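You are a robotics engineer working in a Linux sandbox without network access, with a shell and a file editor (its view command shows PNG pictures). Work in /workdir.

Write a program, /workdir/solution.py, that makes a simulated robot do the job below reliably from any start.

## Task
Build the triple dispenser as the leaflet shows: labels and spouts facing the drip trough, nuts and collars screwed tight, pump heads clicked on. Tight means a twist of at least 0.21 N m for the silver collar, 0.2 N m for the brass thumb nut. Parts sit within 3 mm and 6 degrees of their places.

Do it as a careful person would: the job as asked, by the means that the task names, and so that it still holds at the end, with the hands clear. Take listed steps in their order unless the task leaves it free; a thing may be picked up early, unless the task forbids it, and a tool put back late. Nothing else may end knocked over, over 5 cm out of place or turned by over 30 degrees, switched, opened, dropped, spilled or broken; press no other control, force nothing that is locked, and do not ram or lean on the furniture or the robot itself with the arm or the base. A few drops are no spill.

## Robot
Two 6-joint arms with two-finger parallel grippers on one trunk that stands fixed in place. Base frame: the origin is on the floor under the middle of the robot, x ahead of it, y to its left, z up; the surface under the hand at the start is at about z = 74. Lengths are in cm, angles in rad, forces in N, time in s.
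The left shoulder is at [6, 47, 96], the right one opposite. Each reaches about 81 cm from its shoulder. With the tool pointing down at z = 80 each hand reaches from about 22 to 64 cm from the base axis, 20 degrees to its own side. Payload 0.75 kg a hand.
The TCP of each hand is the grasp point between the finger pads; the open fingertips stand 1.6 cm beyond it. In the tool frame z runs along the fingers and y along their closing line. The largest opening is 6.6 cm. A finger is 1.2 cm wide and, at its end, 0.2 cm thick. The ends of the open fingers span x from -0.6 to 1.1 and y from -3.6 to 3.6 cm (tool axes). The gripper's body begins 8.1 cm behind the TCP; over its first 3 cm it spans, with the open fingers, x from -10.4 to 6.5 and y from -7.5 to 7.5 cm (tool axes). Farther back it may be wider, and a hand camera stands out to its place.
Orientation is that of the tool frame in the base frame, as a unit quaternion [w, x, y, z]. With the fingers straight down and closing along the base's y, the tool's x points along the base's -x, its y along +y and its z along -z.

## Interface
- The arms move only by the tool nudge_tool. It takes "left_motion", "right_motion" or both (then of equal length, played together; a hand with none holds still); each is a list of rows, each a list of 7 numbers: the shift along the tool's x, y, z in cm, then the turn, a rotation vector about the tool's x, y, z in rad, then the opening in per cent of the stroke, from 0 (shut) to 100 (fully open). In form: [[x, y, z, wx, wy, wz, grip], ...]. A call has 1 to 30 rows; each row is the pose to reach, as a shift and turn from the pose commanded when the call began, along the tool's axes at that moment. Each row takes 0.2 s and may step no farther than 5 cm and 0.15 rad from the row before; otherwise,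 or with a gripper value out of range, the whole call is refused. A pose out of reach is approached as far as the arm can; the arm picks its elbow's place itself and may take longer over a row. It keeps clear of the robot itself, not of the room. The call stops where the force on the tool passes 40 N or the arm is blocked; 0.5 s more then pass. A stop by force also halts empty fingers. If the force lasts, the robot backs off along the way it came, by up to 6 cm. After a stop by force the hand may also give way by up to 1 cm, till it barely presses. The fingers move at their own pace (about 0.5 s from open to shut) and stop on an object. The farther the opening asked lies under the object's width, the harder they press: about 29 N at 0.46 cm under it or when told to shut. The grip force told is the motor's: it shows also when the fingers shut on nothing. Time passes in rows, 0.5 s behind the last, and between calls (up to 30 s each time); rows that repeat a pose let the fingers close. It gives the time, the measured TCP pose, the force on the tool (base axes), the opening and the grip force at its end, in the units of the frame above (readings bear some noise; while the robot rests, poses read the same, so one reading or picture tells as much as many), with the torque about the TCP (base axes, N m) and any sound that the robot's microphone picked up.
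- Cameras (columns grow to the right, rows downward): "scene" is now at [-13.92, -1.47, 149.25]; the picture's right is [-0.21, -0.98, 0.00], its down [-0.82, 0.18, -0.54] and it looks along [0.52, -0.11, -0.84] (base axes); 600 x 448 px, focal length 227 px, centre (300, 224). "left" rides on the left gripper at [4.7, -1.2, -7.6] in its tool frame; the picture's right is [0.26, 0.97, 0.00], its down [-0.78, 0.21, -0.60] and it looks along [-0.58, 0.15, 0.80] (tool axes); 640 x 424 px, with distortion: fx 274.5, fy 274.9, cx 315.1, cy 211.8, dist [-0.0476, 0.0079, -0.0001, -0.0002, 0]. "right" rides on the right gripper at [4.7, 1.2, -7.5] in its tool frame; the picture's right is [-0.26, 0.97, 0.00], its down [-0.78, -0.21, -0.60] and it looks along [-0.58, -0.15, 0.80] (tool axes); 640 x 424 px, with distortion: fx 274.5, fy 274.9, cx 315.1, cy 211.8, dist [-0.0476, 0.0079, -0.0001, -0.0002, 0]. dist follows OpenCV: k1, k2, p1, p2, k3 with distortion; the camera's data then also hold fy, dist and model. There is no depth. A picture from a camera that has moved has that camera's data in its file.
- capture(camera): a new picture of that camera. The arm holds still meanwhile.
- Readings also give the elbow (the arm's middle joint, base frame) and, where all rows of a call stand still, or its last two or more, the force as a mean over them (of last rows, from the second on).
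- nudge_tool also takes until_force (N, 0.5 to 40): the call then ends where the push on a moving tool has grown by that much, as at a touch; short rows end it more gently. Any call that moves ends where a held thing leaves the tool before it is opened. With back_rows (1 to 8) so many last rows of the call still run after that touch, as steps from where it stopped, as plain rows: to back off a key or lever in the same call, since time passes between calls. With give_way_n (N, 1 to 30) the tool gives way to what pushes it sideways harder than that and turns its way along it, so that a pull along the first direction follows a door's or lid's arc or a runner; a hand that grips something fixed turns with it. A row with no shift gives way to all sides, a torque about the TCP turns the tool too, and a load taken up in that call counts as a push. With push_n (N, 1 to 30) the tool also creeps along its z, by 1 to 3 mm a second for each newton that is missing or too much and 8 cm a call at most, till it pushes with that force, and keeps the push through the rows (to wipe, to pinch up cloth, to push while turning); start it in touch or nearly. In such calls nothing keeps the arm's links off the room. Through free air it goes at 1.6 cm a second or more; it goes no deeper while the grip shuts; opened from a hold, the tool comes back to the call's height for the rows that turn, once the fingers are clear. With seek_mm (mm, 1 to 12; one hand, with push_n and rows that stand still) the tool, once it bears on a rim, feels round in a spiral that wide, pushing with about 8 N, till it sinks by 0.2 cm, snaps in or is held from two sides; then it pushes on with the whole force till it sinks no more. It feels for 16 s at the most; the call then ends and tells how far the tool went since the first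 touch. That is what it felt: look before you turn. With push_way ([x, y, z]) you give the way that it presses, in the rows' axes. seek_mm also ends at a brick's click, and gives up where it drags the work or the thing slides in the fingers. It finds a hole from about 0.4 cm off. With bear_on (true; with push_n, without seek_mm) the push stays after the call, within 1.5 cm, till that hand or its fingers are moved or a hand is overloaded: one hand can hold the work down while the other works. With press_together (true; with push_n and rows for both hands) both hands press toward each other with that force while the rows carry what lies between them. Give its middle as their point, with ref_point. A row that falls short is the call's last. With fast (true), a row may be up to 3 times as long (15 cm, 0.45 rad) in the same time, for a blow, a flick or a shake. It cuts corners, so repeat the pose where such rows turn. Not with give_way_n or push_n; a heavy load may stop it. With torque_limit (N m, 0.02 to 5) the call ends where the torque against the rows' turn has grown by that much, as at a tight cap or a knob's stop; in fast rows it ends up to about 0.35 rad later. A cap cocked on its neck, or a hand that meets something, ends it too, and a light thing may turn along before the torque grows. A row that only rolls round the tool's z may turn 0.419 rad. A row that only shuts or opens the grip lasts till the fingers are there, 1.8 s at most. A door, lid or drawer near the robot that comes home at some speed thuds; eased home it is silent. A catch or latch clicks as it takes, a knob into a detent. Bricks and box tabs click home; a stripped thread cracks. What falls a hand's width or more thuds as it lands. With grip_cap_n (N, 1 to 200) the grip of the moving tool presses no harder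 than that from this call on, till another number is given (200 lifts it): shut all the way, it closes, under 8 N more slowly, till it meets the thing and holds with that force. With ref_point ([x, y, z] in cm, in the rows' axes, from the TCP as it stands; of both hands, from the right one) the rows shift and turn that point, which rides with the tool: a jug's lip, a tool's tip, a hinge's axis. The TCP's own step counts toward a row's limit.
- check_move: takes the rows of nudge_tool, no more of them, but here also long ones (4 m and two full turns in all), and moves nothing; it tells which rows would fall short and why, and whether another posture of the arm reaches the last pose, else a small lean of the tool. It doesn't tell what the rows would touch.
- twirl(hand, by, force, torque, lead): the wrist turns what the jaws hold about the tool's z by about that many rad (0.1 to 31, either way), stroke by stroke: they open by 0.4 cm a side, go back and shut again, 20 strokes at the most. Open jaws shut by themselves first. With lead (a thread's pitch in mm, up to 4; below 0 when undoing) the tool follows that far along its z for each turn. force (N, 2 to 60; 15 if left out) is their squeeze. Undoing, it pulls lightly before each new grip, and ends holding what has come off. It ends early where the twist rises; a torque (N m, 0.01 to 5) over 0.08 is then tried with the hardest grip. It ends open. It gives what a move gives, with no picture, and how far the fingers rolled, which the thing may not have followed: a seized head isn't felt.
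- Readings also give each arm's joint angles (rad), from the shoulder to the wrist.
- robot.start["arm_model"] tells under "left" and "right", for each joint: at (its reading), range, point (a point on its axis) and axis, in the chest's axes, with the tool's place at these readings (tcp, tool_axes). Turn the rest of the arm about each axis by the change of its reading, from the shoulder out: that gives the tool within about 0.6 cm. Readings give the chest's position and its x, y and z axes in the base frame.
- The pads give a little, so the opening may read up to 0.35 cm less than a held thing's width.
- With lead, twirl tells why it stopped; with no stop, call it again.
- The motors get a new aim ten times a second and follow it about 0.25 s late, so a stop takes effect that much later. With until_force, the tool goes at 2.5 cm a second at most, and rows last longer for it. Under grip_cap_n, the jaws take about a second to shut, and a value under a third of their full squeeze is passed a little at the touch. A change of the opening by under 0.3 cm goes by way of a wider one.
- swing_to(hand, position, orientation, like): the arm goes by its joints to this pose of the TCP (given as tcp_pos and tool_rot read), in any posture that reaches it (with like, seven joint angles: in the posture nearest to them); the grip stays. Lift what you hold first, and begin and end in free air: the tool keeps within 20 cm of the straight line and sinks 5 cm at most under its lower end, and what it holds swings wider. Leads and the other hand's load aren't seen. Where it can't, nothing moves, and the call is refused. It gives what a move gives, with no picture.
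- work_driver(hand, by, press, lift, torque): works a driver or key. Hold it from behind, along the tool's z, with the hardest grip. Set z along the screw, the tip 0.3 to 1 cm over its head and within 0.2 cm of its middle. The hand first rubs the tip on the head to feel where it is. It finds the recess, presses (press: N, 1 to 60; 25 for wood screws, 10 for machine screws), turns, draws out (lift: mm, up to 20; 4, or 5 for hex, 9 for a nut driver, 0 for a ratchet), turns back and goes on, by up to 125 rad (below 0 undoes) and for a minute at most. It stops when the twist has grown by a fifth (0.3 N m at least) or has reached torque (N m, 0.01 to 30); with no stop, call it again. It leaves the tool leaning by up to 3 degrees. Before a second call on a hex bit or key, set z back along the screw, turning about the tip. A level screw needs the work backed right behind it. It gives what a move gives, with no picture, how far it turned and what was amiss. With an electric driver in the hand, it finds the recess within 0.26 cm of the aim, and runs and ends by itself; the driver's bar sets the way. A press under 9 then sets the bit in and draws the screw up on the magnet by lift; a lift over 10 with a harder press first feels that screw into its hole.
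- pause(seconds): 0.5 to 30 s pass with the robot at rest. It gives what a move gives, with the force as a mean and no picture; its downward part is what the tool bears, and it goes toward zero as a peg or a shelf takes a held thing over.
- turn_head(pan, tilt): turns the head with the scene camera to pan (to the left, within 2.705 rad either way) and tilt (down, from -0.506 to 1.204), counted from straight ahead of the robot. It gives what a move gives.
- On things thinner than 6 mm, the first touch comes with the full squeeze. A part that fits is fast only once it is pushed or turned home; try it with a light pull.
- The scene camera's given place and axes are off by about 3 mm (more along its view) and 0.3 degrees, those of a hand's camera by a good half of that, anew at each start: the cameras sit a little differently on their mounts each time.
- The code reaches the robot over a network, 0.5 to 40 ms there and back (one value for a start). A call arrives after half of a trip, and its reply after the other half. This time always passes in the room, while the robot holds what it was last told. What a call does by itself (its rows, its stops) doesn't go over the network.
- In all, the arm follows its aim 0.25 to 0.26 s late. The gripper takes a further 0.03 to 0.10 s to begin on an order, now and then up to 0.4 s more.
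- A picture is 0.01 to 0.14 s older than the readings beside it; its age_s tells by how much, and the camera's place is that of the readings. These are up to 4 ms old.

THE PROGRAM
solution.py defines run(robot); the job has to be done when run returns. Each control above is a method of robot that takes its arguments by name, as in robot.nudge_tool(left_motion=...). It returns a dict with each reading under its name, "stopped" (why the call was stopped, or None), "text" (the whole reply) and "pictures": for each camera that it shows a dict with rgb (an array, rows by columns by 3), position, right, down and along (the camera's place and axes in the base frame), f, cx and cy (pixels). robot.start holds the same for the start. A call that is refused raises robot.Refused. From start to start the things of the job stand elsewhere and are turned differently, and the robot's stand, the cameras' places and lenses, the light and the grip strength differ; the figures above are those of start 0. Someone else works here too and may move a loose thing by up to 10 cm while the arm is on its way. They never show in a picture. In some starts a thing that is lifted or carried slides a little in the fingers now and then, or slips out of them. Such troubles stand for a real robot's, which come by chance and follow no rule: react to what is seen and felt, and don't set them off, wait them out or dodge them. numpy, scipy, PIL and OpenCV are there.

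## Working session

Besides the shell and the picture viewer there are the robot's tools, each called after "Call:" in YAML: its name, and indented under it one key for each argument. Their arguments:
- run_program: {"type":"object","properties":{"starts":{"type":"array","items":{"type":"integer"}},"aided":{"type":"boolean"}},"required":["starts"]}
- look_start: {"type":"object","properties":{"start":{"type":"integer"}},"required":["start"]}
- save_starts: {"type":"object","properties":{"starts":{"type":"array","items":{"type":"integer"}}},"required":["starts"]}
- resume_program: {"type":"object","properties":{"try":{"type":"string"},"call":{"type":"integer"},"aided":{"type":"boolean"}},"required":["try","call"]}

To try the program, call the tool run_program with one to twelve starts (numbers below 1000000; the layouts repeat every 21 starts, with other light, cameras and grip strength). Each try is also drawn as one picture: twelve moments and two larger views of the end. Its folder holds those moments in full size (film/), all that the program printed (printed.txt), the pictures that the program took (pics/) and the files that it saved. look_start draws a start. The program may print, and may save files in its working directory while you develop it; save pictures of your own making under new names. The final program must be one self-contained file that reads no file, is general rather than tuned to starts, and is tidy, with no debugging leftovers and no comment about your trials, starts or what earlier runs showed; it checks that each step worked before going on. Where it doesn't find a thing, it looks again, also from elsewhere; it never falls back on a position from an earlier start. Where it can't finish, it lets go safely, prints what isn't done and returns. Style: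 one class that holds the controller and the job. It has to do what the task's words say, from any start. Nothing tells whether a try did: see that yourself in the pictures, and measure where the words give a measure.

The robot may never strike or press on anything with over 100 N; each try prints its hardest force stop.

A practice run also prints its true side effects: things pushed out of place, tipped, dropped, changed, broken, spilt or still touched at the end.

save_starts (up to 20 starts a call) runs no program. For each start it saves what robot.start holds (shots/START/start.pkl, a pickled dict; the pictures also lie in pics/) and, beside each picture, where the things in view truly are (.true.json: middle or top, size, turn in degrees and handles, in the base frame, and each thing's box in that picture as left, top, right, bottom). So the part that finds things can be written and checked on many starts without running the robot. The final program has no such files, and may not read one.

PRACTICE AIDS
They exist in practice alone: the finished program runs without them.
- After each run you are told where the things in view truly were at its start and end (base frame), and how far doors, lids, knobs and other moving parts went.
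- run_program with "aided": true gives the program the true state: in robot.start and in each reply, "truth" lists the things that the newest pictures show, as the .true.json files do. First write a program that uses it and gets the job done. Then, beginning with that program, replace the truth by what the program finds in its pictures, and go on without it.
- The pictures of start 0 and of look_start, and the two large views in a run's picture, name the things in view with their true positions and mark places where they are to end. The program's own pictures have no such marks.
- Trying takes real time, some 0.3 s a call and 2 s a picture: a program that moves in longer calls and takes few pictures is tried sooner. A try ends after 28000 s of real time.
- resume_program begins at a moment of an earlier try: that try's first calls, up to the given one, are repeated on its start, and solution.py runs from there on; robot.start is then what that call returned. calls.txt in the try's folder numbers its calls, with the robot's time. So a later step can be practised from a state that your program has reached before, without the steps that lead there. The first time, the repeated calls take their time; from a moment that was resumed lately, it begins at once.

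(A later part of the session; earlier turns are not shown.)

```bash
cd /workdir; cat src/i_ctrl.py src/j_see.py
```

```text
# ------------------------------------------------------------------ the controller and the job

class Trouble(Exception):
    """A step did not work."""


def pitched(x, y, z, pitch=0.0, yaw=0.0):
    """A tool pose with the fingers down, pitched forward and then turned."""
    return pose((x, y, z), turn((0, 0, yaw)) @ turn((0, -pitch, 0)) @ DOWN)


def parked(hand):
    return pitched(27, 51 * side_of(hand), 106, 0.0, -0.26 * side_of(hand))


SWEEP = ((27, 18, -0.1), (50, 21, 0.0), (52, 43, 0.0), (39, 45, -0.1), (27, 43, -0.1))
SMALLEST = np.array([0.0015, 0.003, 0.003, 0.0012, 0.0012, 0.002])
TOUCH, ROLL, TIGHT = 4.5, 2.75, (0.27, 0.22)


class Builder:
    """Moves the arms, keeps track of the parts and builds the dispenser."""

    def __init__(self, robot):
        self.robot, self.world = robot, World()
        self.aim, self.grip, self.view = {}, {hand: 100.0 for hand in HANDS}, None
        self.learned = {hand: np.zeros((2, 6)) for hand in HANDS}
        self.ways = {hand: np.zeros(6) for hand in HANDS}
        self.adrift, self.lost, self.heard = set(HANDS), [], ""
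        self.rack = self.stand_at = self.watching = None
        self.take(robot.start)

    # -------------------------------------------------------------- talking to the robot

    def take(self, reply):
        for hand in HANDS:
            self.world.note(hand, Reading(hand, reply))
        return reply

    def joints(self, hand):
        return self.world.readings[hand].joints

    def command(self, hand, q, way):
        """The command that brings to q joints that move this way (+1, -1) or rest (0)."""
        steady, friction = lag_of(q)
        forth, back = self.learned[hand]
        return np.clip(q + steady + (forth + back) / 2 + way * np.maximum(friction + (forth - back) / 2, 0), *STOPS)

    def anchor(self, hand):
        """Makes the commanded pose exactly known again, in free air."""
        self.ways[hand] = np.zeros(6)
        q = self.command(hand, self.joints(hand), 0)
        T = tool_at(hand, q)
        like = np.insert(q * (-1, 1, 1, -1, 1, -1) if hand == "left" else q, 2, 0.0)
        try:
            self.take(self.robot.swing_to(hand=hand, position=T[:3, 3].tolist(), like=like.tolist(),
                                          orientation=np.roll(Rotation.from_matrix(T[:3, :3]).as_quat(), 1).tolist()))
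            self.aim[hand] = T
            self.adrift.discard(hand)
        except self.robot.Refused:
            self.aim.setdefault(hand, self.world.readings[hand].pose)

    def send(self, hand, steps, **options):
        """Plays steps from the commanded pose; notices a lost load and a stop that was not asked for."""
        rows = [[*map(float, step), self.grip[hand]] for step in steps]
        aims = [self.aim[hand] @ pose(step[:3], turn(step[3:])) for step in [np.zeros(6)] + list(steps)]
        reply = self.take(self.robot.nudge_tool(**{hand + "_motion": rows}, **options))
        stopped, part, q = reply["stopped"] or "", self.world.load(hand), self.joints(hand)
        self.heard += "".join(line for line in reply["text"].splitlines() if line.startswith("heard"))
        self.aim[hand] = aims[-1]
        if stopped:
            self.adrift.add(hand)
            self.ways[hand] = np.zeros(6)
            self.aim[hand] = nearest_on(aims, tool_at(hand, q)) if "row's line" in stopped else tool_at(hand, q + lag_of(q)[0])
        if part is not None and ("left the tool" in stopped or self.world.readings[hand].width < part.grip.width - 0.55):
            self.lose(part)
            raise Trouble(f"the {part.name} slipped from the fingers")
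        if stopped and not options:
            raise Trouble(f"the {hand} arm was {stopped}")
        return reply

    def play(self, hand, aims, **options):
        """Commands the poses one after the other, with more rows where a step is too long."""
        poses, last = [], self.aim[hand]
        for T in aims:
            step = gap(last, T)
            count = int(max(norm(step[:3]) / 4.8, norm(step[3:]) / 0.14)) + 1
            poses += [stepped(last, step * (k + 1) / count) for k in range(count)]
            last = T
        for first in range(0, len(poses), 30):
            back = inv(self.aim[hand])
            reply = self.send(hand, [gap(np.eye(4), back @ T) for T in poses[first:first + 30]], **options)
            if reply["stopped"]:
                break
        return reply

    def roll(self, hand, to, pace=0.41, **options):
        """Turns the last joint alone toward an angle, by pace a row."""
        angle = np.clip(to - self.joints(hand)[5], -29.9 * pace, 29.9 * pace)
        angles = np.linspace(0, angle, int(abs(angle) / pace) + 2)[1:]
        return self.send(hand, np.outer(angles, np.eye(6)[5]), **options)["stopped"] or ""

    def relax(self, hand):
        """Takes the push off the tool where it stands."""
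        self.ways[hand] = np.zeros(6)
        self.drive(hand, [self.joints(hand)], False, until_force=38)

    def set_grip(self, hand, width, force=200):
        self.grip[hand] = float(np.clip(100 * width / OPEN, 0, 100))
        self.play(hand, [self.aim[hand]] * 3, grip_cap_n=force)
        return self.world.readings[hand].width

    def capture(self, camera):
        return self.world.view(self.robot.capture(camera=camera)["pictures"][camera], camera)

    def lose(self, part):
        """Notes that a part has to be sought; a lost load is first thought to stand under the hand."""
        part = part.parent if part.parent in self.world.named("stand") else part
        T, seat = self.world.place(part), part.seat
        if part.parent in HANDS and seat is not None and norm(gap(T, self.seat_of(seat))[:2]) < 0.6:
            self.world.put(part, self.goal_for(part, self.seat_of(seat), seat.thread) @ part.local, seat.parent)
        elif part.parent in HANDS:
            self.world.put(part, standing(*T[:2, 3], yaw_of(T)))
        if part not in self.lost:
            self.lost.append(part)

    # -------------------------------------------------------------- moving

    def drive(self, hand, targets, learn=True, **options):
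        """Takes the joints through the targets, leading each by its sag and friction."""
        q, aims, ways = self.joints(hand), [], np.sign(self.ways[hand]) / 2
        for target in targets:
            moves = np.abs(target - q) > SMALLEST
            ways = np.where(moves, np.sign(target - q), ways)
            q = np.where(moves, target, q)
            aims.append(tool_at(hand, self.command(hand, q, ways)))
        self.ways[hand] = ways
        reply = self.play(hand, aims, **options)
        if learn and not reply["stopped"] and self.world.readings[hand].force[2] < TOUCH:
            short = q - self.joints(hand)
            if np.abs(short).max() > 0.025:
                self.adrift.add(hand)
            else:
                short = np.clip(short, -0.01, 0.01) * (0.4, 0.5, 0.5, 0.25, 0.25, 0.25)
                self.learned[hand] = np.clip(self.learned[hand] + short * [ways == 1, ways == -1], -0.015, 0.015)
        return reply

    def follow(self, hand, tools, speed, learn=True, **options):
        """Moves the tool through true poses, easing in and out; speed in cm a row."""
        reads = [self.world.readings[hand].pose] + [self.world.as_read(hand, T) for T in tools]
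        steps = [gap(a, b) for a, b in zip(reads, reads[1:])]
        marks = np.r_[0, np.cumsum([max(norm(s[:3]), 30 * norm(s[3:]), 1e-6) for s in steps])]
        ramp_rows = 3 if speed > 1 else 1
        count = int(np.ceil(marks[-1] / speed)) + ramp_rows - 1
        pace = np.minimum(np.minimum(np.arange(1, count + 1), np.arange(count, 0, -1) * 0.7) / ramp_rows, 1)
        targets = []
        for at in np.cumsum(pace) / pace.sum() * marks[-1]:
            k = min(np.searchsorted(marks, at - 1e-9) - 1, len(steps) - 1)
            T = stepped(reads[k], steps[k] * (at - marks[k]) / (marks[k + 1] - marks[k]))
            targets.append(joints_for(hand, within_reach(hand, T)))
        return self.drive(hand, targets, learn, **options)

    def route(self, hand, goal):
        """The lowest way to a true pose that keeps clear of everything, and how much room it lacks."""
        part = self.world.load(hand)
        load = None if part is None else apply(part.local, part.shape.skin)
        width = max(self.world.readings[hand].width, self.grip[hand] * OPEN / 100)
        room, best = Room(self.world, hand), (np.inf, None)
        arm = Room(self.world, hand, self.world.parts + [BODY], self.world.arm(other(hand)))
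        for tools in routes(hand, within_reach(hand, self.world.tool(hand)), goal):
            free = np.minimum(*room.clearance(tools, width, load))
            steps = np.arange(len(tools))
            wanted = np.minimum(np.minimum(free[0] - 0.2 + 0.5 * steps, free[-1] - 0.2 + 0.5 * steps[::-1]), 2.3)
            apart = np.minimum(*arm.clearance(tools, width, load, False))
            lack = max((wanted - free).max(), 4 * (min(apart[0] - 0.2, 2.8) - apart.min()))
            best = min(best, (lack, tools), key=lambda option: option[0])
            if lack <= 0:
                break
        return best

    def travel(self, hand, goal):
        """Takes the tool to a true pose; the other arm is parked if it is in the way."""
        if hand in self.adrift:
            self.anchor(hand)
        if hand == self.watching:
            self.watching = None
        lack, tools = self.route(hand, goal)
        if lack > 0 and side_of(hand) * self.world.tool(other(hand))[1, 3] > -44:
            self.park(other(hand))
            lack, tools = self.route(hand, goal)
        if lack > 1.5:
            raise Trouble(f"the {hand} arm has no free way")
        self.follow(hand, tools[1:], 3.6)
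        if hand in self.adrift:
            self.anchor(hand)
            self.follow(hand, [goal], 1.0)

    def park(self, hand):
        self.watching = None
        lack, tools = self.route(hand, parked(hand))
        if lack > 3:
            raise Trouble(f"the {hand} arm has no free way back")
        self.follow(hand, tools[1:], 3.6)

    def rise(self, hand, height=HOVER, speed=0.8):
        """Lifts the tool straight up."""
        now = self.world.tool(hand)
        self.follow(hand, [shifted(now, UP * up) for up in np.linspace(0, height, 5)[1:]], speed)

    def guard(self, hand):
        """A change of the force that the joints' friction does not reach in the arm's posture."""
        return float(np.interp(self.joints(hand)[2] - CRANK, (0.6, 1.6), (25, 14)))

    def sink(self, hand, tools, speed, press=0.0, learn=True):
        """Moves through true poses; tells whether the tool came to bear on something, and then eases off."""
        stopped = self.follow(hand, tools, speed, learn, until_force=min(self.guard(hand) + press, 38))["stopped"]
        touched = bool(stopped) or self.world.readings[hand].force[2] > TOUCH
        if touched:
            self.relax(hand)
        return touched

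    def trim(self, hand, goal, point, within=0.07):
        """Brings a point of the tool over its place at the goal pose, and turns the tool right, by the wrist."""
        for _ in range(4):
            now, q = self.world.tool(hand), self.joints(hand)
            miss = np.r_[(apply(goal, point) - apply(now, point))[:2], gap(now, goal)[5]]
            if norm(miss[:2]) < within and abs(miss[2]) < max(0.007, within / 12):
                break
            change = np.linalg.solve(jacobian(hand, q, apply(tool_at(hand, q), point))[[0, 1, 5], 3:], miss)
            change = np.r_[0, 0, 0, np.clip(change, -0.05, 0.05)]
            run_up = -0.008 * np.sign(change) * (np.abs(change) > SMALLEST) * (np.abs(change) < 0.007)
            self.drive(hand, [q + run_up] * 2 * bool(run_up.any()) + [q + change])

    def settle(self, hand, goal, point, within=0.07):
        """Brings the tool to a goal close by, exactly over it and about at its height."""
        for _ in range(3):
            miss = gap(self.world.tool(hand), goal)
            if abs(miss[2]) < 0.2 and norm(miss[3:5]) < 0.025 and norm(miss[:2]) < 0.4:
                break
            if hand in self.adrift:
                self.anchor(hand)
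            if self.sink(hand, [goal], 0.4) and self.world.readings[hand].force[2] > 2:
                break
        self.trim(hand, goal, point, within)

    # -------------------------------------------------------------- looking

    @staticmethod
    def eyeing(hand, spot, distance, pitch, yaw):
        """The tool pose from which a hand's camera has a spot in the free part of its picture, and the camera's place."""
        eye = np.array([4.72, -1.24 * side_of(hand), -7.58])
        rot = pitched(0, 0, 0, pitch, yaw)[:3, :3]
        T = pose(spot - rot @ (eye + distance * np.array([-0.28, 0.08 * side_of(hand), 0.957])), rot)
        return T, apply(T, eye)

    def free_hands(self):
        return [hand for hand in HANDS if self.world.load(hand) is None]

    def viewpoint(self, spot, distance, normals=(UP,), part=None):
        """A hand and a tool pose whose camera has a free view of a spot, from the side of one of the normals."""
        options = []
        for hand in self.free_hands():
            for yaw in np.radians(np.arange(-180, 180, 20)):
                for pitch in np.radians(np.arange(-20, 41, 15)):
                    T, eye = self.eyeing(hand, spot, distance, pitch, yaw)
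                    facing = max(normal @ (eye - spot) / distance for normal in normals)
                    if facing > 0.3:
                        cost = 4 * (1 - facing) + strain(hand, T, 59.5)
                        options.append((cost, (cost, hand, T, eye)))

        def cost_of(option):
            cost, hand, T, eye = option
            line = spot + np.outer(np.linspace(0.12, 1, 25), eye - spot)
            hidden = Room(self.world, hand, [part]).distance(line, table=False).min() < 0.8
            return cost + 3 * hidden if np.min(Room(self.world, hand).clearance([T], OPEN)) > 2.5 else np.inf

        chosen = cheapest(options, cost_of)[1]
        return None if chosen is None else chosen[1:3]

    def watch(self, hand, spot, busy):
        """Sets a hand's camera on a spot from the side, clear of the other hand at its pose busy."""
        room, self.watching = Room(self.world, hand, extra=[(SWEPT, busy)]), None
        options = [(0.12 * (distance - 30) + 3 * abs(pitch - 0.8) + 1.5 * abs(yaw - 1.05),
                    self.eyeing(hand, spot, distance, pitch, -side_of(hand) * yaw)[0])
                   for distance in (30, 34, 38, 43) for pitch in (0.8, 0.6, 0.4) for yaw in (1.05, 1.3, 0.8, 1.9)]
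        now = self.world.tool(hand)
        options += [(cost - 0.8, now) for cost, T in options if norm(gap(now, T) * (1, 1, 1, 25, 25, 25)) < 7.5]
        for _, T in sorted(options, key=lambda option: option[0]):
            if (T is now or strain(hand, T, 59.5) < 1.5) and np.min(room.clearance([T], OPEN)) > 2.9:
                if T is not now:
                    if self.route(hand, T)[0] > 0:
                        continue
                    self.grip[hand] = 100.0
                    self.travel(hand, T)
                self.watching = hand
                return

    def look_from(self, hand, T):
        self.grip[hand] = 100.0
        self.travel(hand, T)
        return self.capture(hand)

    def survey(self):
        """Finds the table and the rack, learns the errors of both arms, and gives views of the whole table."""
        world = self.world
        for hand in HANDS:
            self.anchor(hand)
            self.follow(hand, [parked(hand)], 3.6)
            world.learn_mount(self.robot.capture(camera=hand)["pictures"][hand], hand)
        self.take(self.robot.turn_head(pan=0.0, tilt=0.9))
        scene = self.capture("scene")
        world.table = table_outline(scene)
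        for name, area in (("rack", WHOLE_TABLE), ("leaflet", (60, 92, -35, 35))):
            found = Search(world, [scene], area).find(KINDS[name])
            if not found:
                raise Trouble(f"the {name} is not to be seen")
            world.add(KINDS[name], found[0][1])
        rack, views = world.parts[0], [scene]
        self.rack = rack
        world.observe(scene, world.parts)
        for hand in HANDS:
            side = side_of(hand)
            view = self.look_from(hand, pitched(world.place(rack)[0, 3] - 9, 15 * side, 103, 0.0, -0.26 * side))
            world.observe(view, [rack], world.register(view, [rack], 0.13))
            views += [view] + self.sweep(hand, world.parts)
        return views

    def sweep(self, hand, parts, shift=0.0):
        """Views from all over one hand's half of the table."""
        views, side = [], side_of(hand)
        for x, y, pitch in SWEEP:
            views.append(self.look_from(hand, pitched(x, (y + shift) * side, 103, pitch, -0.26 * side)))
            self.world.observe(views[-1], parts, self.world.register(views[-1], parts))
        return views

    def take_stock(self, views):
        """Adds the things that the views show and that are still missing; gives the names of those not found."""
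        world = self.world
        for stock in STOCK:
            for view in views:
                world.aim(view)
            search = Search(world, views)
            for name in stock:
                missing = stock[name] - len(world.named(name))
                rest = pose(1.4 * UP * (name == "bar"))
                for score, T in search.find(KINDS[name], missing, rest)[:missing] if missing else ():
                    if score < 1:
                        break
                    new = [world.add(KINDS[name], T)]
                    if name == "stand":
                        new += [world.add(KINDS["pump"], T @ pose((x, 0, STAND - FLANGE)), new[0], SEATED) for x in HOLES]
                    if name == "bar":
                        new.append(world.add(KINDS["rest"], T @ inv(rest)))
                    for part in new:
                        search.leave_out(part.shape, world.place(part))
            for view in views:
                world.observe(view, world.parts, world.register(view, world.parts) if stock is STOCK[0] else ())
        for view in views:
            world.read_labels(view)
        return [name for stock in STOCK for name in stock if len(world.named(name)) < stock[name]]

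    def look(self, hand, part=None):
        """Fits what a hand's camera shows, loads included; tells whether a part is where it is thought to be."""
        world = self.world
        view = self.view = self.capture(hand)
        held = [thing for thing in world.parts if thing.parent in HANDS]
        family = [] if part is None else world.family(part)
        standing_parts = [thing for thing in world.parts if thing not in held + self.lost]
        hints = dict(world.register(view, standing_parts, 0.025))
        there = True
        if part is not None:
            T = hints.get(part, world.place(part))
            seems = T @ inv(world.place(part))
            edges = [outline(view, kin.shape, seems @ world.place(kin), world.blockers(view, kin)) for kin in family]
            score, at = slide(view, part.kind, T, 1.0, 0.12, [np.concatenate(column) for column in zip(*edges)])
            there = score > 0.35
            for kin in family:
                hints[kin] = at @ inv(world.place(part)) @ world.place(kin)
        for thing in held:
            tool, T = world.tool(thing.parent), world.place(thing)
            if thing.parent == hand:
                world.loosen(thing, (0.04, 0.01, 0.06, 0.004, 0.025, 0.004), tool)
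            pivot = apply(T, thing.grip.spot)
            swing = np.clip(0.12 / np.linalg.norm(thing.shape.corners - thing.grip.spot, axis=-1).max(), 0.008, 0.04)
            steps = [(np.r_[0.06 * UP, 0, 0, 0], 9), (np.r_[0.06 * np.cross(tool[:3, 1], UP), 0, 0, 0], 4),
                     (np.r_[0, 0, 0, swing * tool[:3, 1]], int(0.17 / swing))]
            score, step = match(view, outline(view, thing.shape, T, world.blockers(view, thing)), steps, pivot)
            if score > 0.3:
                hints[thing] = stepped(T, step, pivot)
        parts = [thing for thing in standing_parts + held if there or thing not in family]
        found = world.observe(view, parts, [hint for hint in hints.items() if hint[0] in parts])
        return there and (part is None or max(found.get(kin, (0,))[0] for kin in family) > 0.3)

    def check(self, hand, part):
        """Makes sure with a hand's camera that a part is where it is thought to be."""
        if not self.look(hand, part):
            self.lose(part)
            raise Trouble(f"the {part.name} is not where it should be")

    def views_of(self, part, spot, distances):
        """Views of a spot, the first from above and the next from the side; they are not fitted to a lost part."""
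        world, views = self.world, []
        others = [thing for thing in world.parts if thing not in world.family(part)]
        for distance, normal in zip(distances, (UP, turn((0.5 * np.sign(spot[1]), 0, 0)) @ UP)):
            where = self.viewpoint(spot, distance, [normal], part)
            if where is not None:
                views.append(self.look_from(*where))
                world.observe(views[-1], others, world.register(views[-1], others, 0.025))
        return views

    def sightings(self, part, views, spot=None, reach=0.0):
        """Likely (score, pose) of a lost part around a spot or anywhere, best first."""
        area = WHOLE_TABLE if spot is None else (spot[0] - reach, spot[0] + reach, spot[1] - reach, spot[1] + reach)
        search = Search(self.world, views, area, self.world.family(part))
        rests = [pose(), pose(1.4 * UP)] if part.name == "bar" else [pose()]
        return sorted((entry for rest in rests for entry in search.find(part.kind, 1, rest)), key=lambda entry: -entry[0])

    def seek(self, part):
        """Finds a lost part again: where it should be, then nearby, then all over the table."""
        world, spot = self.world, apply(self.world.place(part), (0, 0, 1))
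        others, size = [thing for thing in world.parts if thing not in world.family(part)], np.abs(part.shape.corners[..., :2]).max()
        views = self.views_of(part, spot, (34, 28))
        score, T = Search(world, views, without=world.family(part)).confirm(part.kind, world.place(part), 0.12)
        if score > 0.55:
            return self.regain(part, T, part.parent, views)
        for hand in [None] + sorted(self.free_hands(), key=lambda hand: -side_of(hand) * spot[1]):
            if hand is not None:
                views += self.sweep(hand, others)
            for score, T in self.sightings(part, views, None if hand else spot, 13 + size)[:2]:
                closer = self.views_of(part, T[:3, 3], (20 + size,)) if 0.25 < score < 1 else []
                if closer:
                    score, T = max([(0, T)] + self.sightings(part, closer, T[:3, 3], 5 + size), key=lambda entry: entry[0])
                if score > (0.7 if closer else 1):
                    return self.regain(part, T, None, views + closer)
        raise Trouble(f"the {part.name} is not to be found")

    def regain(self, part, T, parent, views):
        world = self.world
        world.put(part, T, parent)
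        self.lost.remove(part)
        world.observe(views[-1], [thing for thing in world.parts if thing not in self.lost])
        if parent is None:
            part.faces[:] = 0
            for view in views:
                world.read_labels(view)

    def label_known(self, bottle):
        """Looks at a bottle's sides till the label's is known, and makes that side its front."""
        world = self.world
        for looks in range(3):
            first, second = np.sort(bottle.faces)[:1:-1]
            if (first > 0.4 and first > second + 0.4) or (first > -0.2 and second < -0.3):
                side = int(bottle.faces.argmax())
                bottle.local, bottle.faces = spins(bottle.local, 4)[side], np.array([3.0, -1, -1, -1])
                return True
            T = world.place(bottle)
            normals = [-side[:3, 1] for side, seen in zip(spins(T, 4), bottle.faces) if seen > min(-0.3, second - 0.01)]
            where = self.viewpoint(apply(T, (0, 0, 4.5)), 22 + 4 * looks, normals, bottle)
            if where is None or looks == 2:
                return False
            self.grip[where[0]] = 100.0
            self.travel(*where)
            self.check(where[0], bottle)
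            world.read_labels(self.view)
```

```bash
cd /workdir; cat src/k_hand.py
```

```text
    # -------------------------------------------------------------- picking up and setting down

    def source(self, part):
        """The station at which a part lies."""
        T = self.world.place(part)
        return Station(self.world, part, spins(T, 1 if part.kind.alike else 24), 11.0 if part.name == "pump" else HOVER, True)

    def grasp(self, part, hold, source, lift=True):
        """Shuts a hand on a part, and lifts it."""
        world, hand, grip = self.world, hold.hand, hold.grip
        planned = world.place(part)
        tool = inv(planned) @ source.best(hold)[1] @ hold.tool
        self.grip[hand] = 100 * grip.opening / OPEN
        self.travel(hand, shifted(planned @ tool, UP * HOVER))
        world.loosen(part, (0.15, 0.15, 0, 0, 0, 0.02) if part.parent is None else SEATED)
        for heights in ((HOVER - 0.7, 0.1), ()):
            self.check(hand, part)
            if norm(gap(planned, world.place(part))[:3]) > 1.5:
                raise Trouble(f"the {part.name} stands elsewhere")
            goal = world.place(part) @ tool
            goal = shifted(goal, UP * max(TABLE - 0.05 - apply(goal, np.vstack(finger_hulls(grip.opening)))[:, 2].min(), 0))
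            if heights:
                self.sink(hand, [shifted(goal, UP * height) for height in heights], 0.5)
        self.settle(hand, goal, apply(inv(tool), grip.spot), 0.08)
        if world.tool(hand)[2, 3] - goal[2, 3] > grip.spot[2] - grip.floor - 0.15:
            raise Trouble(f"the fingers do not get around the {part.name}")
        if abs(self.set_grip(hand, 0) - grip.width + 0.05) > 0.45:
            self.set_grip(hand, grip.opening)
            raise Trouble(f"the {part.name} was not caught")
        T, tool = world.place(part), world.tool(hand)
        if lift:
            T = stepped(T, np.r_[0, 0, 0, gap(T @ hold.lifted, T @ hold.tool)[3:]], apply(T, grip.spot))
        world.put(part, shifted(T, -tool[:3, 1] * apply(inv(tool) @ T, grip.spot)[1]), hand, np.zeros(6))
        world.loosen(part, (0.1, 0.03, 0.12, 0.015, 0.04, 0.02), tool)
        part.grip = grip
        if lift:
            self.rise(hand, source.rise)

    def goal_for(self, part, T, height=0.0):
        """The tool's pose that holds its load at a height over T, turned as little as the load's shape allows."""
        now = self.world.place(part)
        spin = wrap(yaw_of(inv(T) @ now), 2 * np.pi / part.kind.alike if part.kind.alike else 1e-9)
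        T = T @ pose(rot=turn((0, 0, yaw_of(inv(T) @ now) - spin)))
        return shifted(T, UP * height) @ inv(part.local)

    def handiest(self, part, poses, height):
        """The one of the poses to which the load is best brought from a height over it."""
        hold = Hold(part.parent, part.grip, inv(part.local), inv(part.local))
        T = Station(self.world, part, poses, height).best(hold)[1]
        return min(poses, key=lambda T: strain(hold.hand, shifted(T @ hold.tool, UP * height), 60.4)) if T is None else T

    def release(self, part, T, parent=None):
        """Opens the hand on a part that now stands at T."""
        hand = part.parent
        self.relax(hand)
        self.world.put(part, T, parent, STANDING if parent is None else SEATED)
        self.set_grip(hand, part.grip.loose)

    def set_down(self, part, poses):
        hand, T = part.parent, self.handiest(part, poses, 1.8)
        self.travel(hand, shifted(T, 1.8 * UP) @ inv(part.local))
        self.look(hand)
        for height in (-0.25, -0.7):
            if self.lower(part, T, height):
                break
        now = self.world.place(part)
        self.release(part, standing(*now[:2, 3], yaw_of(now)))
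        self.rise(hand)

    def put_by(self, part, hands=HANDS, keep_out=(), target=None):
        """Moves a part to a free spot on the table from which one of the hands takes it easily, to a target if that is known."""
        world, source, holds = self.world, self.source(part), holds_of(part.kind)
        spots = free_spots(world, part, keep_out)
        grips = np.array([T[:3, 3] for T, _ in spots]).reshape(-1, 3) + UP * (part.kind.grips[0].spot[2] + HOVER)
        first = np.min([np.maximum(reach_cost(hand, grips), best_hold([hold for hold in holds if hold.hand == hand], [source])[0])
                        for hand in HANDS], 0)
        later = np.min([reach_cost(hand, grips) for hand in hands], 0)
        own = 0.015 * np.linalg.norm(grips - world.place(part)[:3, 3], axis=1) + [0.12 * max(4.5 - left, 0) ** 2 for _, left in spots]
        onward, plans = [hold for hold in holds_of(part.kind, FITTING) if hold.hand in hands], {}

        def cost_of(k):
            station = Station(world, part, spins(spots[k][0], 2 if part.kind.alike == 2 else 24))
            cost, hold = best_hold(holds, [source, station])
            if hold is None:
                return np.inf
            plans[k] = hold, station
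            again = Station(world, part, spins(station.best(hold)[1], 1 if part.kind.alike else 24), picking=True)
            return 0.5 * cost + own[k] + best_hold(onward, [again] + [target] * (target is not None), 12)[0]

        bounds = 0.5 * first + later + own + 0.6
        order = np.argsort(bounds)
        chosen = cheapest([(bounds[k], k) for k in np.r_[order[:30], order[30:1500:21]]], cost_of)[1]
        if chosen is None:
            raise Trouble(f"there is no way to move the {part.name}")
        hold, station = plans[chosen]
        self.grasp(part, hold, source)
        self.set_down(part, station.poses)

    # -------------------------------------------------------------- fitting

    def seat_of(self, seat):
        return self.world.place(seat.parent) @ seat.local

    def height(self, part, seat):
        return self.world.place(part)[2, 3] - self.seat_of(seat)[2, 3]

    def lower(self, part, T, height, speed=0.2, press=0.0):
        """Lowers the load to a height over the pose T; tells whether it came to bear on something."""
        start = self.world.place(part)[2, 3] - T[2, 3]
        return self.sink(part.parent, [self.goal_for(part, T, level) for level in np.linspace(start, height, 5)[1:]], speed, press, False)

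    def witness(self, hand):
        """The other hand's camera looks at what a hand is doing on the rack."""
        if self.watching == other(hand):
            self.world.loosen(self.rack, (0.05, 0.05, 0, 0, 0, 0.003))
            self.check(other(hand), self.rack)

    def align(self, part, seat, height):
        """Holds the load exactly over its seat, by what both cameras show of the two."""
        hand = part.parent
        for again in range(3):
            if again < 2:
                self.witness(hand)
            self.look(hand)
            goal = self.goal_for(part, self.seat_of(seat), height)
            miss = gap(self.world.place(part), goal @ part.local)
            if norm(miss[:2]) < 0.07 and abs(miss[5]) < 0.008 and abs(miss[2]) < 0.3 and norm(miss[3:5]) < 0.03:
                break
            self.settle(hand, goal, part.local[:3, 3], 0.06)

    def wiggle(self, part, seat, radius):
        """Circles with a light push, so that the load finds its way in."""
        hand, targets = part.parent, []
        goal = self.goal_for(part, self.seat_of(seat), self.height(part, seat) - 0.25)
        twist = radius / max(np.abs(part.shape.corners[..., 0]).max(), 4) * (part.kind.alike > 0)
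        for k in range(1, 31):
            size, angle = min(k / 22, 1, (30 - k) / 4), k * np.pi / 3.3
            step = size * np.r_[radius * np.cos(angle), radius * np.sin(angle), 0, 0, 0, twist * np.sin(0.62 * angle)]
            targets.append(joints_for(hand, within_reach(hand, self.world.as_read(hand, stepped(goal, step)))))
        self.drive(hand, targets, False, until_force=30)
        self.world.loosen(self.rack, (0.1, 0.1, 0, 0, 0, 0.006))

    def passes(self, part, seat, level):
        """Lowers the load till it is under a level; false if it bears on something before."""
        for beyond in (0.25, 0.65):
            touched = self.lower(part, self.seat_of(seat), level - beyond)
            if touched or self.height(part, seat) < level - 0.1:
                break
        return self.height(part, seat) < level

    def enter(self, part, seat, catch):
        """Gets the load past a height at which it may catch."""
        level = max(catch - 0.4, (catch + seat.thread) / 2)
        for radius in (0.25, 0.4, 0.6, 0.4):
            self.align(part, seat, catch + 0.5)
            if self.passes(part, seat, level):
                return
            self.wiggle(part, seat, radius)
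            if self.passes(part, seat, level):
                return
            self.rise(part.parent, 0.6)
        raise Trouble(f"the {part.name} does not go in")

    def insert(self, part, seat):
        """Lowers the load into its seat and lets go of it there."""
        hand, over = part.parent, seat.catches[0] + 1.2
        T = self.handiest(part, spins(self.seat_of(seat), part.kind.alike or 24), over)
        self.travel(hand, shifted(T, UP * over) @ inv(part.local))
        self.watch(other(hand), T[:3, 3] + UP * seat.catches[0], T @ inv(part.local))
        for catch in seat.catches:
            if self.height(part, seat) > catch + 1.5:
                self.lower(part, self.seat_of(seat), catch + 0.7, 0.5)
            self.enter(part, seat, catch)
        if self.height(part, seat) > seat.thread + 1.2:
            self.lower(part, self.seat_of(seat), seat.thread + 0.6, 0.5)
        for radius in (0.2, 0.4, 0):
            self.lower(part, self.seat_of(seat), seat.thread - 0.35)
            if self.height(part, seat) < seat.thread + 0.3:
                break
            if not radius:
                raise Trouble(f"the {part.name} does not go all the way in")
            self.wiggle(part, seat, radius)
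        if seat.clicks:
            self.click(part, seat)
        self.release(part, self.goal_for(part, self.seat_of(seat), seat.thread) @ part.local, seat.parent)
        self.rise(hand, seat.catches[0] + 0.5 if part.name == "collar" else HOVER)
        self.check(hand, part)

    def click(self, part, seat):
        """Presses the load home till it is heard."""
        for depth in (0.5, 1.0, 1.8):
            if "snap" not in self.heard:
                self.lower(part, self.seat_of(seat), self.height(part, seat) - depth, press=8 * depth)
        if "snap" not in self.heard:
            raise Trouble(f"the {part.name} does not click")

    def fetch(self, part, seat):
        """Picks a part up in a way that suits its seat, by way of a handier spot if need be."""
        holds = holds_of(part.kind, FITTING)
        target = Station(self.world, part, spins(self.seat_of(seat), part.kind.alike or 24), seat.catches[0] + 1.2)
        costs = {hand: best_hold([hold for hold in holds if hold.hand == hand], [target])[0] for hand in HANDS}
        least = min(costs.values())
        if least == np.inf:
            raise Trouble(f"the place of the {part.name} is out of reach")
        for detour in (4.0, 6.0, np.inf):
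            if part.name not in BOTTLES or self.label_known(part):
                source = self.source(part)
                cost, hold = best_hold(holds, [source, target], np.inf if part.name == "pump" else least + detour)
                if hold is not None and (cost < least + detour or part.name == "pump"):
                    return self.grasp(part, hold, source)
            if part.name != "pump":
                self.uncover(part)
                self.put_by(part, [hand for hand in HANDS if costs[hand] < least + 1.2], target=target)
        raise Trouble(f"the {part.name} cannot be brought to its place")

    # -------------------------------------------------------------- screwing

    def around(self, hand, part, roll, above=0.0):
        """The upright tool pose, with the last joint at roll, whose pads flank a threaded part."""
        T = pose(self.world.place(part)[:3, 3] + UP * (TIP + 0.3 + above), DOWN)
        q = joints_for(hand, self.world.as_read(hand, T))
        return T @ pose(rot=turn((0, 0, roll - q[5]))) @ pose((-0.05, 0, 0))

    def stroke(self, hand, part, seat, by, force, pace, limit):
        """Grips a threaded part, turns it and lets go; tells whether the twist reached the limit."""
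        world, grip = self.world, part.kind.grips[0]
        if abs(self.joints(hand)[5] + by) > ROLL + 0.1:
            self.roll(hand, -np.sign(by) * ROLL)
        world.loosen(self.rack, (0.15, 0.15, 0, 0, 0, 0.008))
        self.check(hand, self.rack)
        goal = self.around(hand, part, self.joints(hand)[5])
        self.settle(hand, goal, np.zeros(3))
        if world.tool(hand)[2, 3] - goal[2, 3] > 0.4:
            raise Trouble(f"the fingers do not get around the {part.name}")
        if abs(self.set_grip(hand, 0, force) - grip.width + 0.1) > 0.4:
            raise Trouble(f"the {part.name} was not caught on its thread")
        if part.turned < 5 and by > 0:
            self.follow(hand, [shifted(world.tool(hand), -UP * (0.1 + seat.pitch / 2))], 0.4, False, until_force=30)
        start = self.joints(hand)[5]
        stopped = self.roll(hand, start + by, pace, torque_limit=limit)
        turned = self.joints(hand)[5] - start
        sunk = min(seat.pitch * turned / (2 * np.pi), max(self.height(part, seat), 0))
        part.turned, part.local = part.turned + turned, shifted(part.local, -UP * sunk)
        world.loosen(part, (0, 0, sunk / 3, 0, 0, 0))
        self.set_grip(hand, grip.width + 1.5)
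        if hand in self.adrift:
            self.anchor(hand)
        self.trim(hand, self.around(hand, part, self.joints(hand)[5]), np.zeros(3), 0.35)
        return "torque" in stopped

    def screw(self, part, seat):
        """Runs a threaded part down, fast at first, and tightens it with the hardest grip."""
        hand = min(HANDS, key=lambda hand: norm(self.seat_of(seat)[:2, 3] - SHOULDER[hand][:2]) - 5 * (hand == "right"))
        self.grip[hand] = 100 * (part.kind.grips[0].width + 1.5) / OPEN
        self.travel(hand, self.around(hand, part, -ROLL, HOVER))
        self.watch(other(hand), self.seat_of(seat)[:3, 3], self.around(hand, part, 0))
        self.witness(hand)
        self.look(hand)
        self.sink(hand, [self.around(hand, part, -ROLL, above) for above in (HOVER - 0.7, 0)], 0.5)
        travel, tight = 2 * np.pi * seat.thread / seat.pitch, False
        for _ in range(int(travel / ROLL / 2) + 7):
            if part.turned < travel - 8.5:
                binds = self.stroke(hand, part, seat, 2 * ROLL, 200 if part.turned > 5 else 15, 0.41, 0.18)
            else:
                binds = self.stroke(hand, part, seat, 2 * ROLL, 200, 0.19, 0.18)
            if binds or part.turned > travel + 2:
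                tight = any(self.stroke(hand, part, seat, 0.7, 200, 0.05, limit) for limit in TIGHT)
                if tight:
                    break
        self.rise(hand, HOVER + 2)
        self.witness(hand)
        self.look(hand)
        if not tight or self.height(part, seat) > 0.35:
            raise Trouble(f"the {part.name} does not get tight")
```

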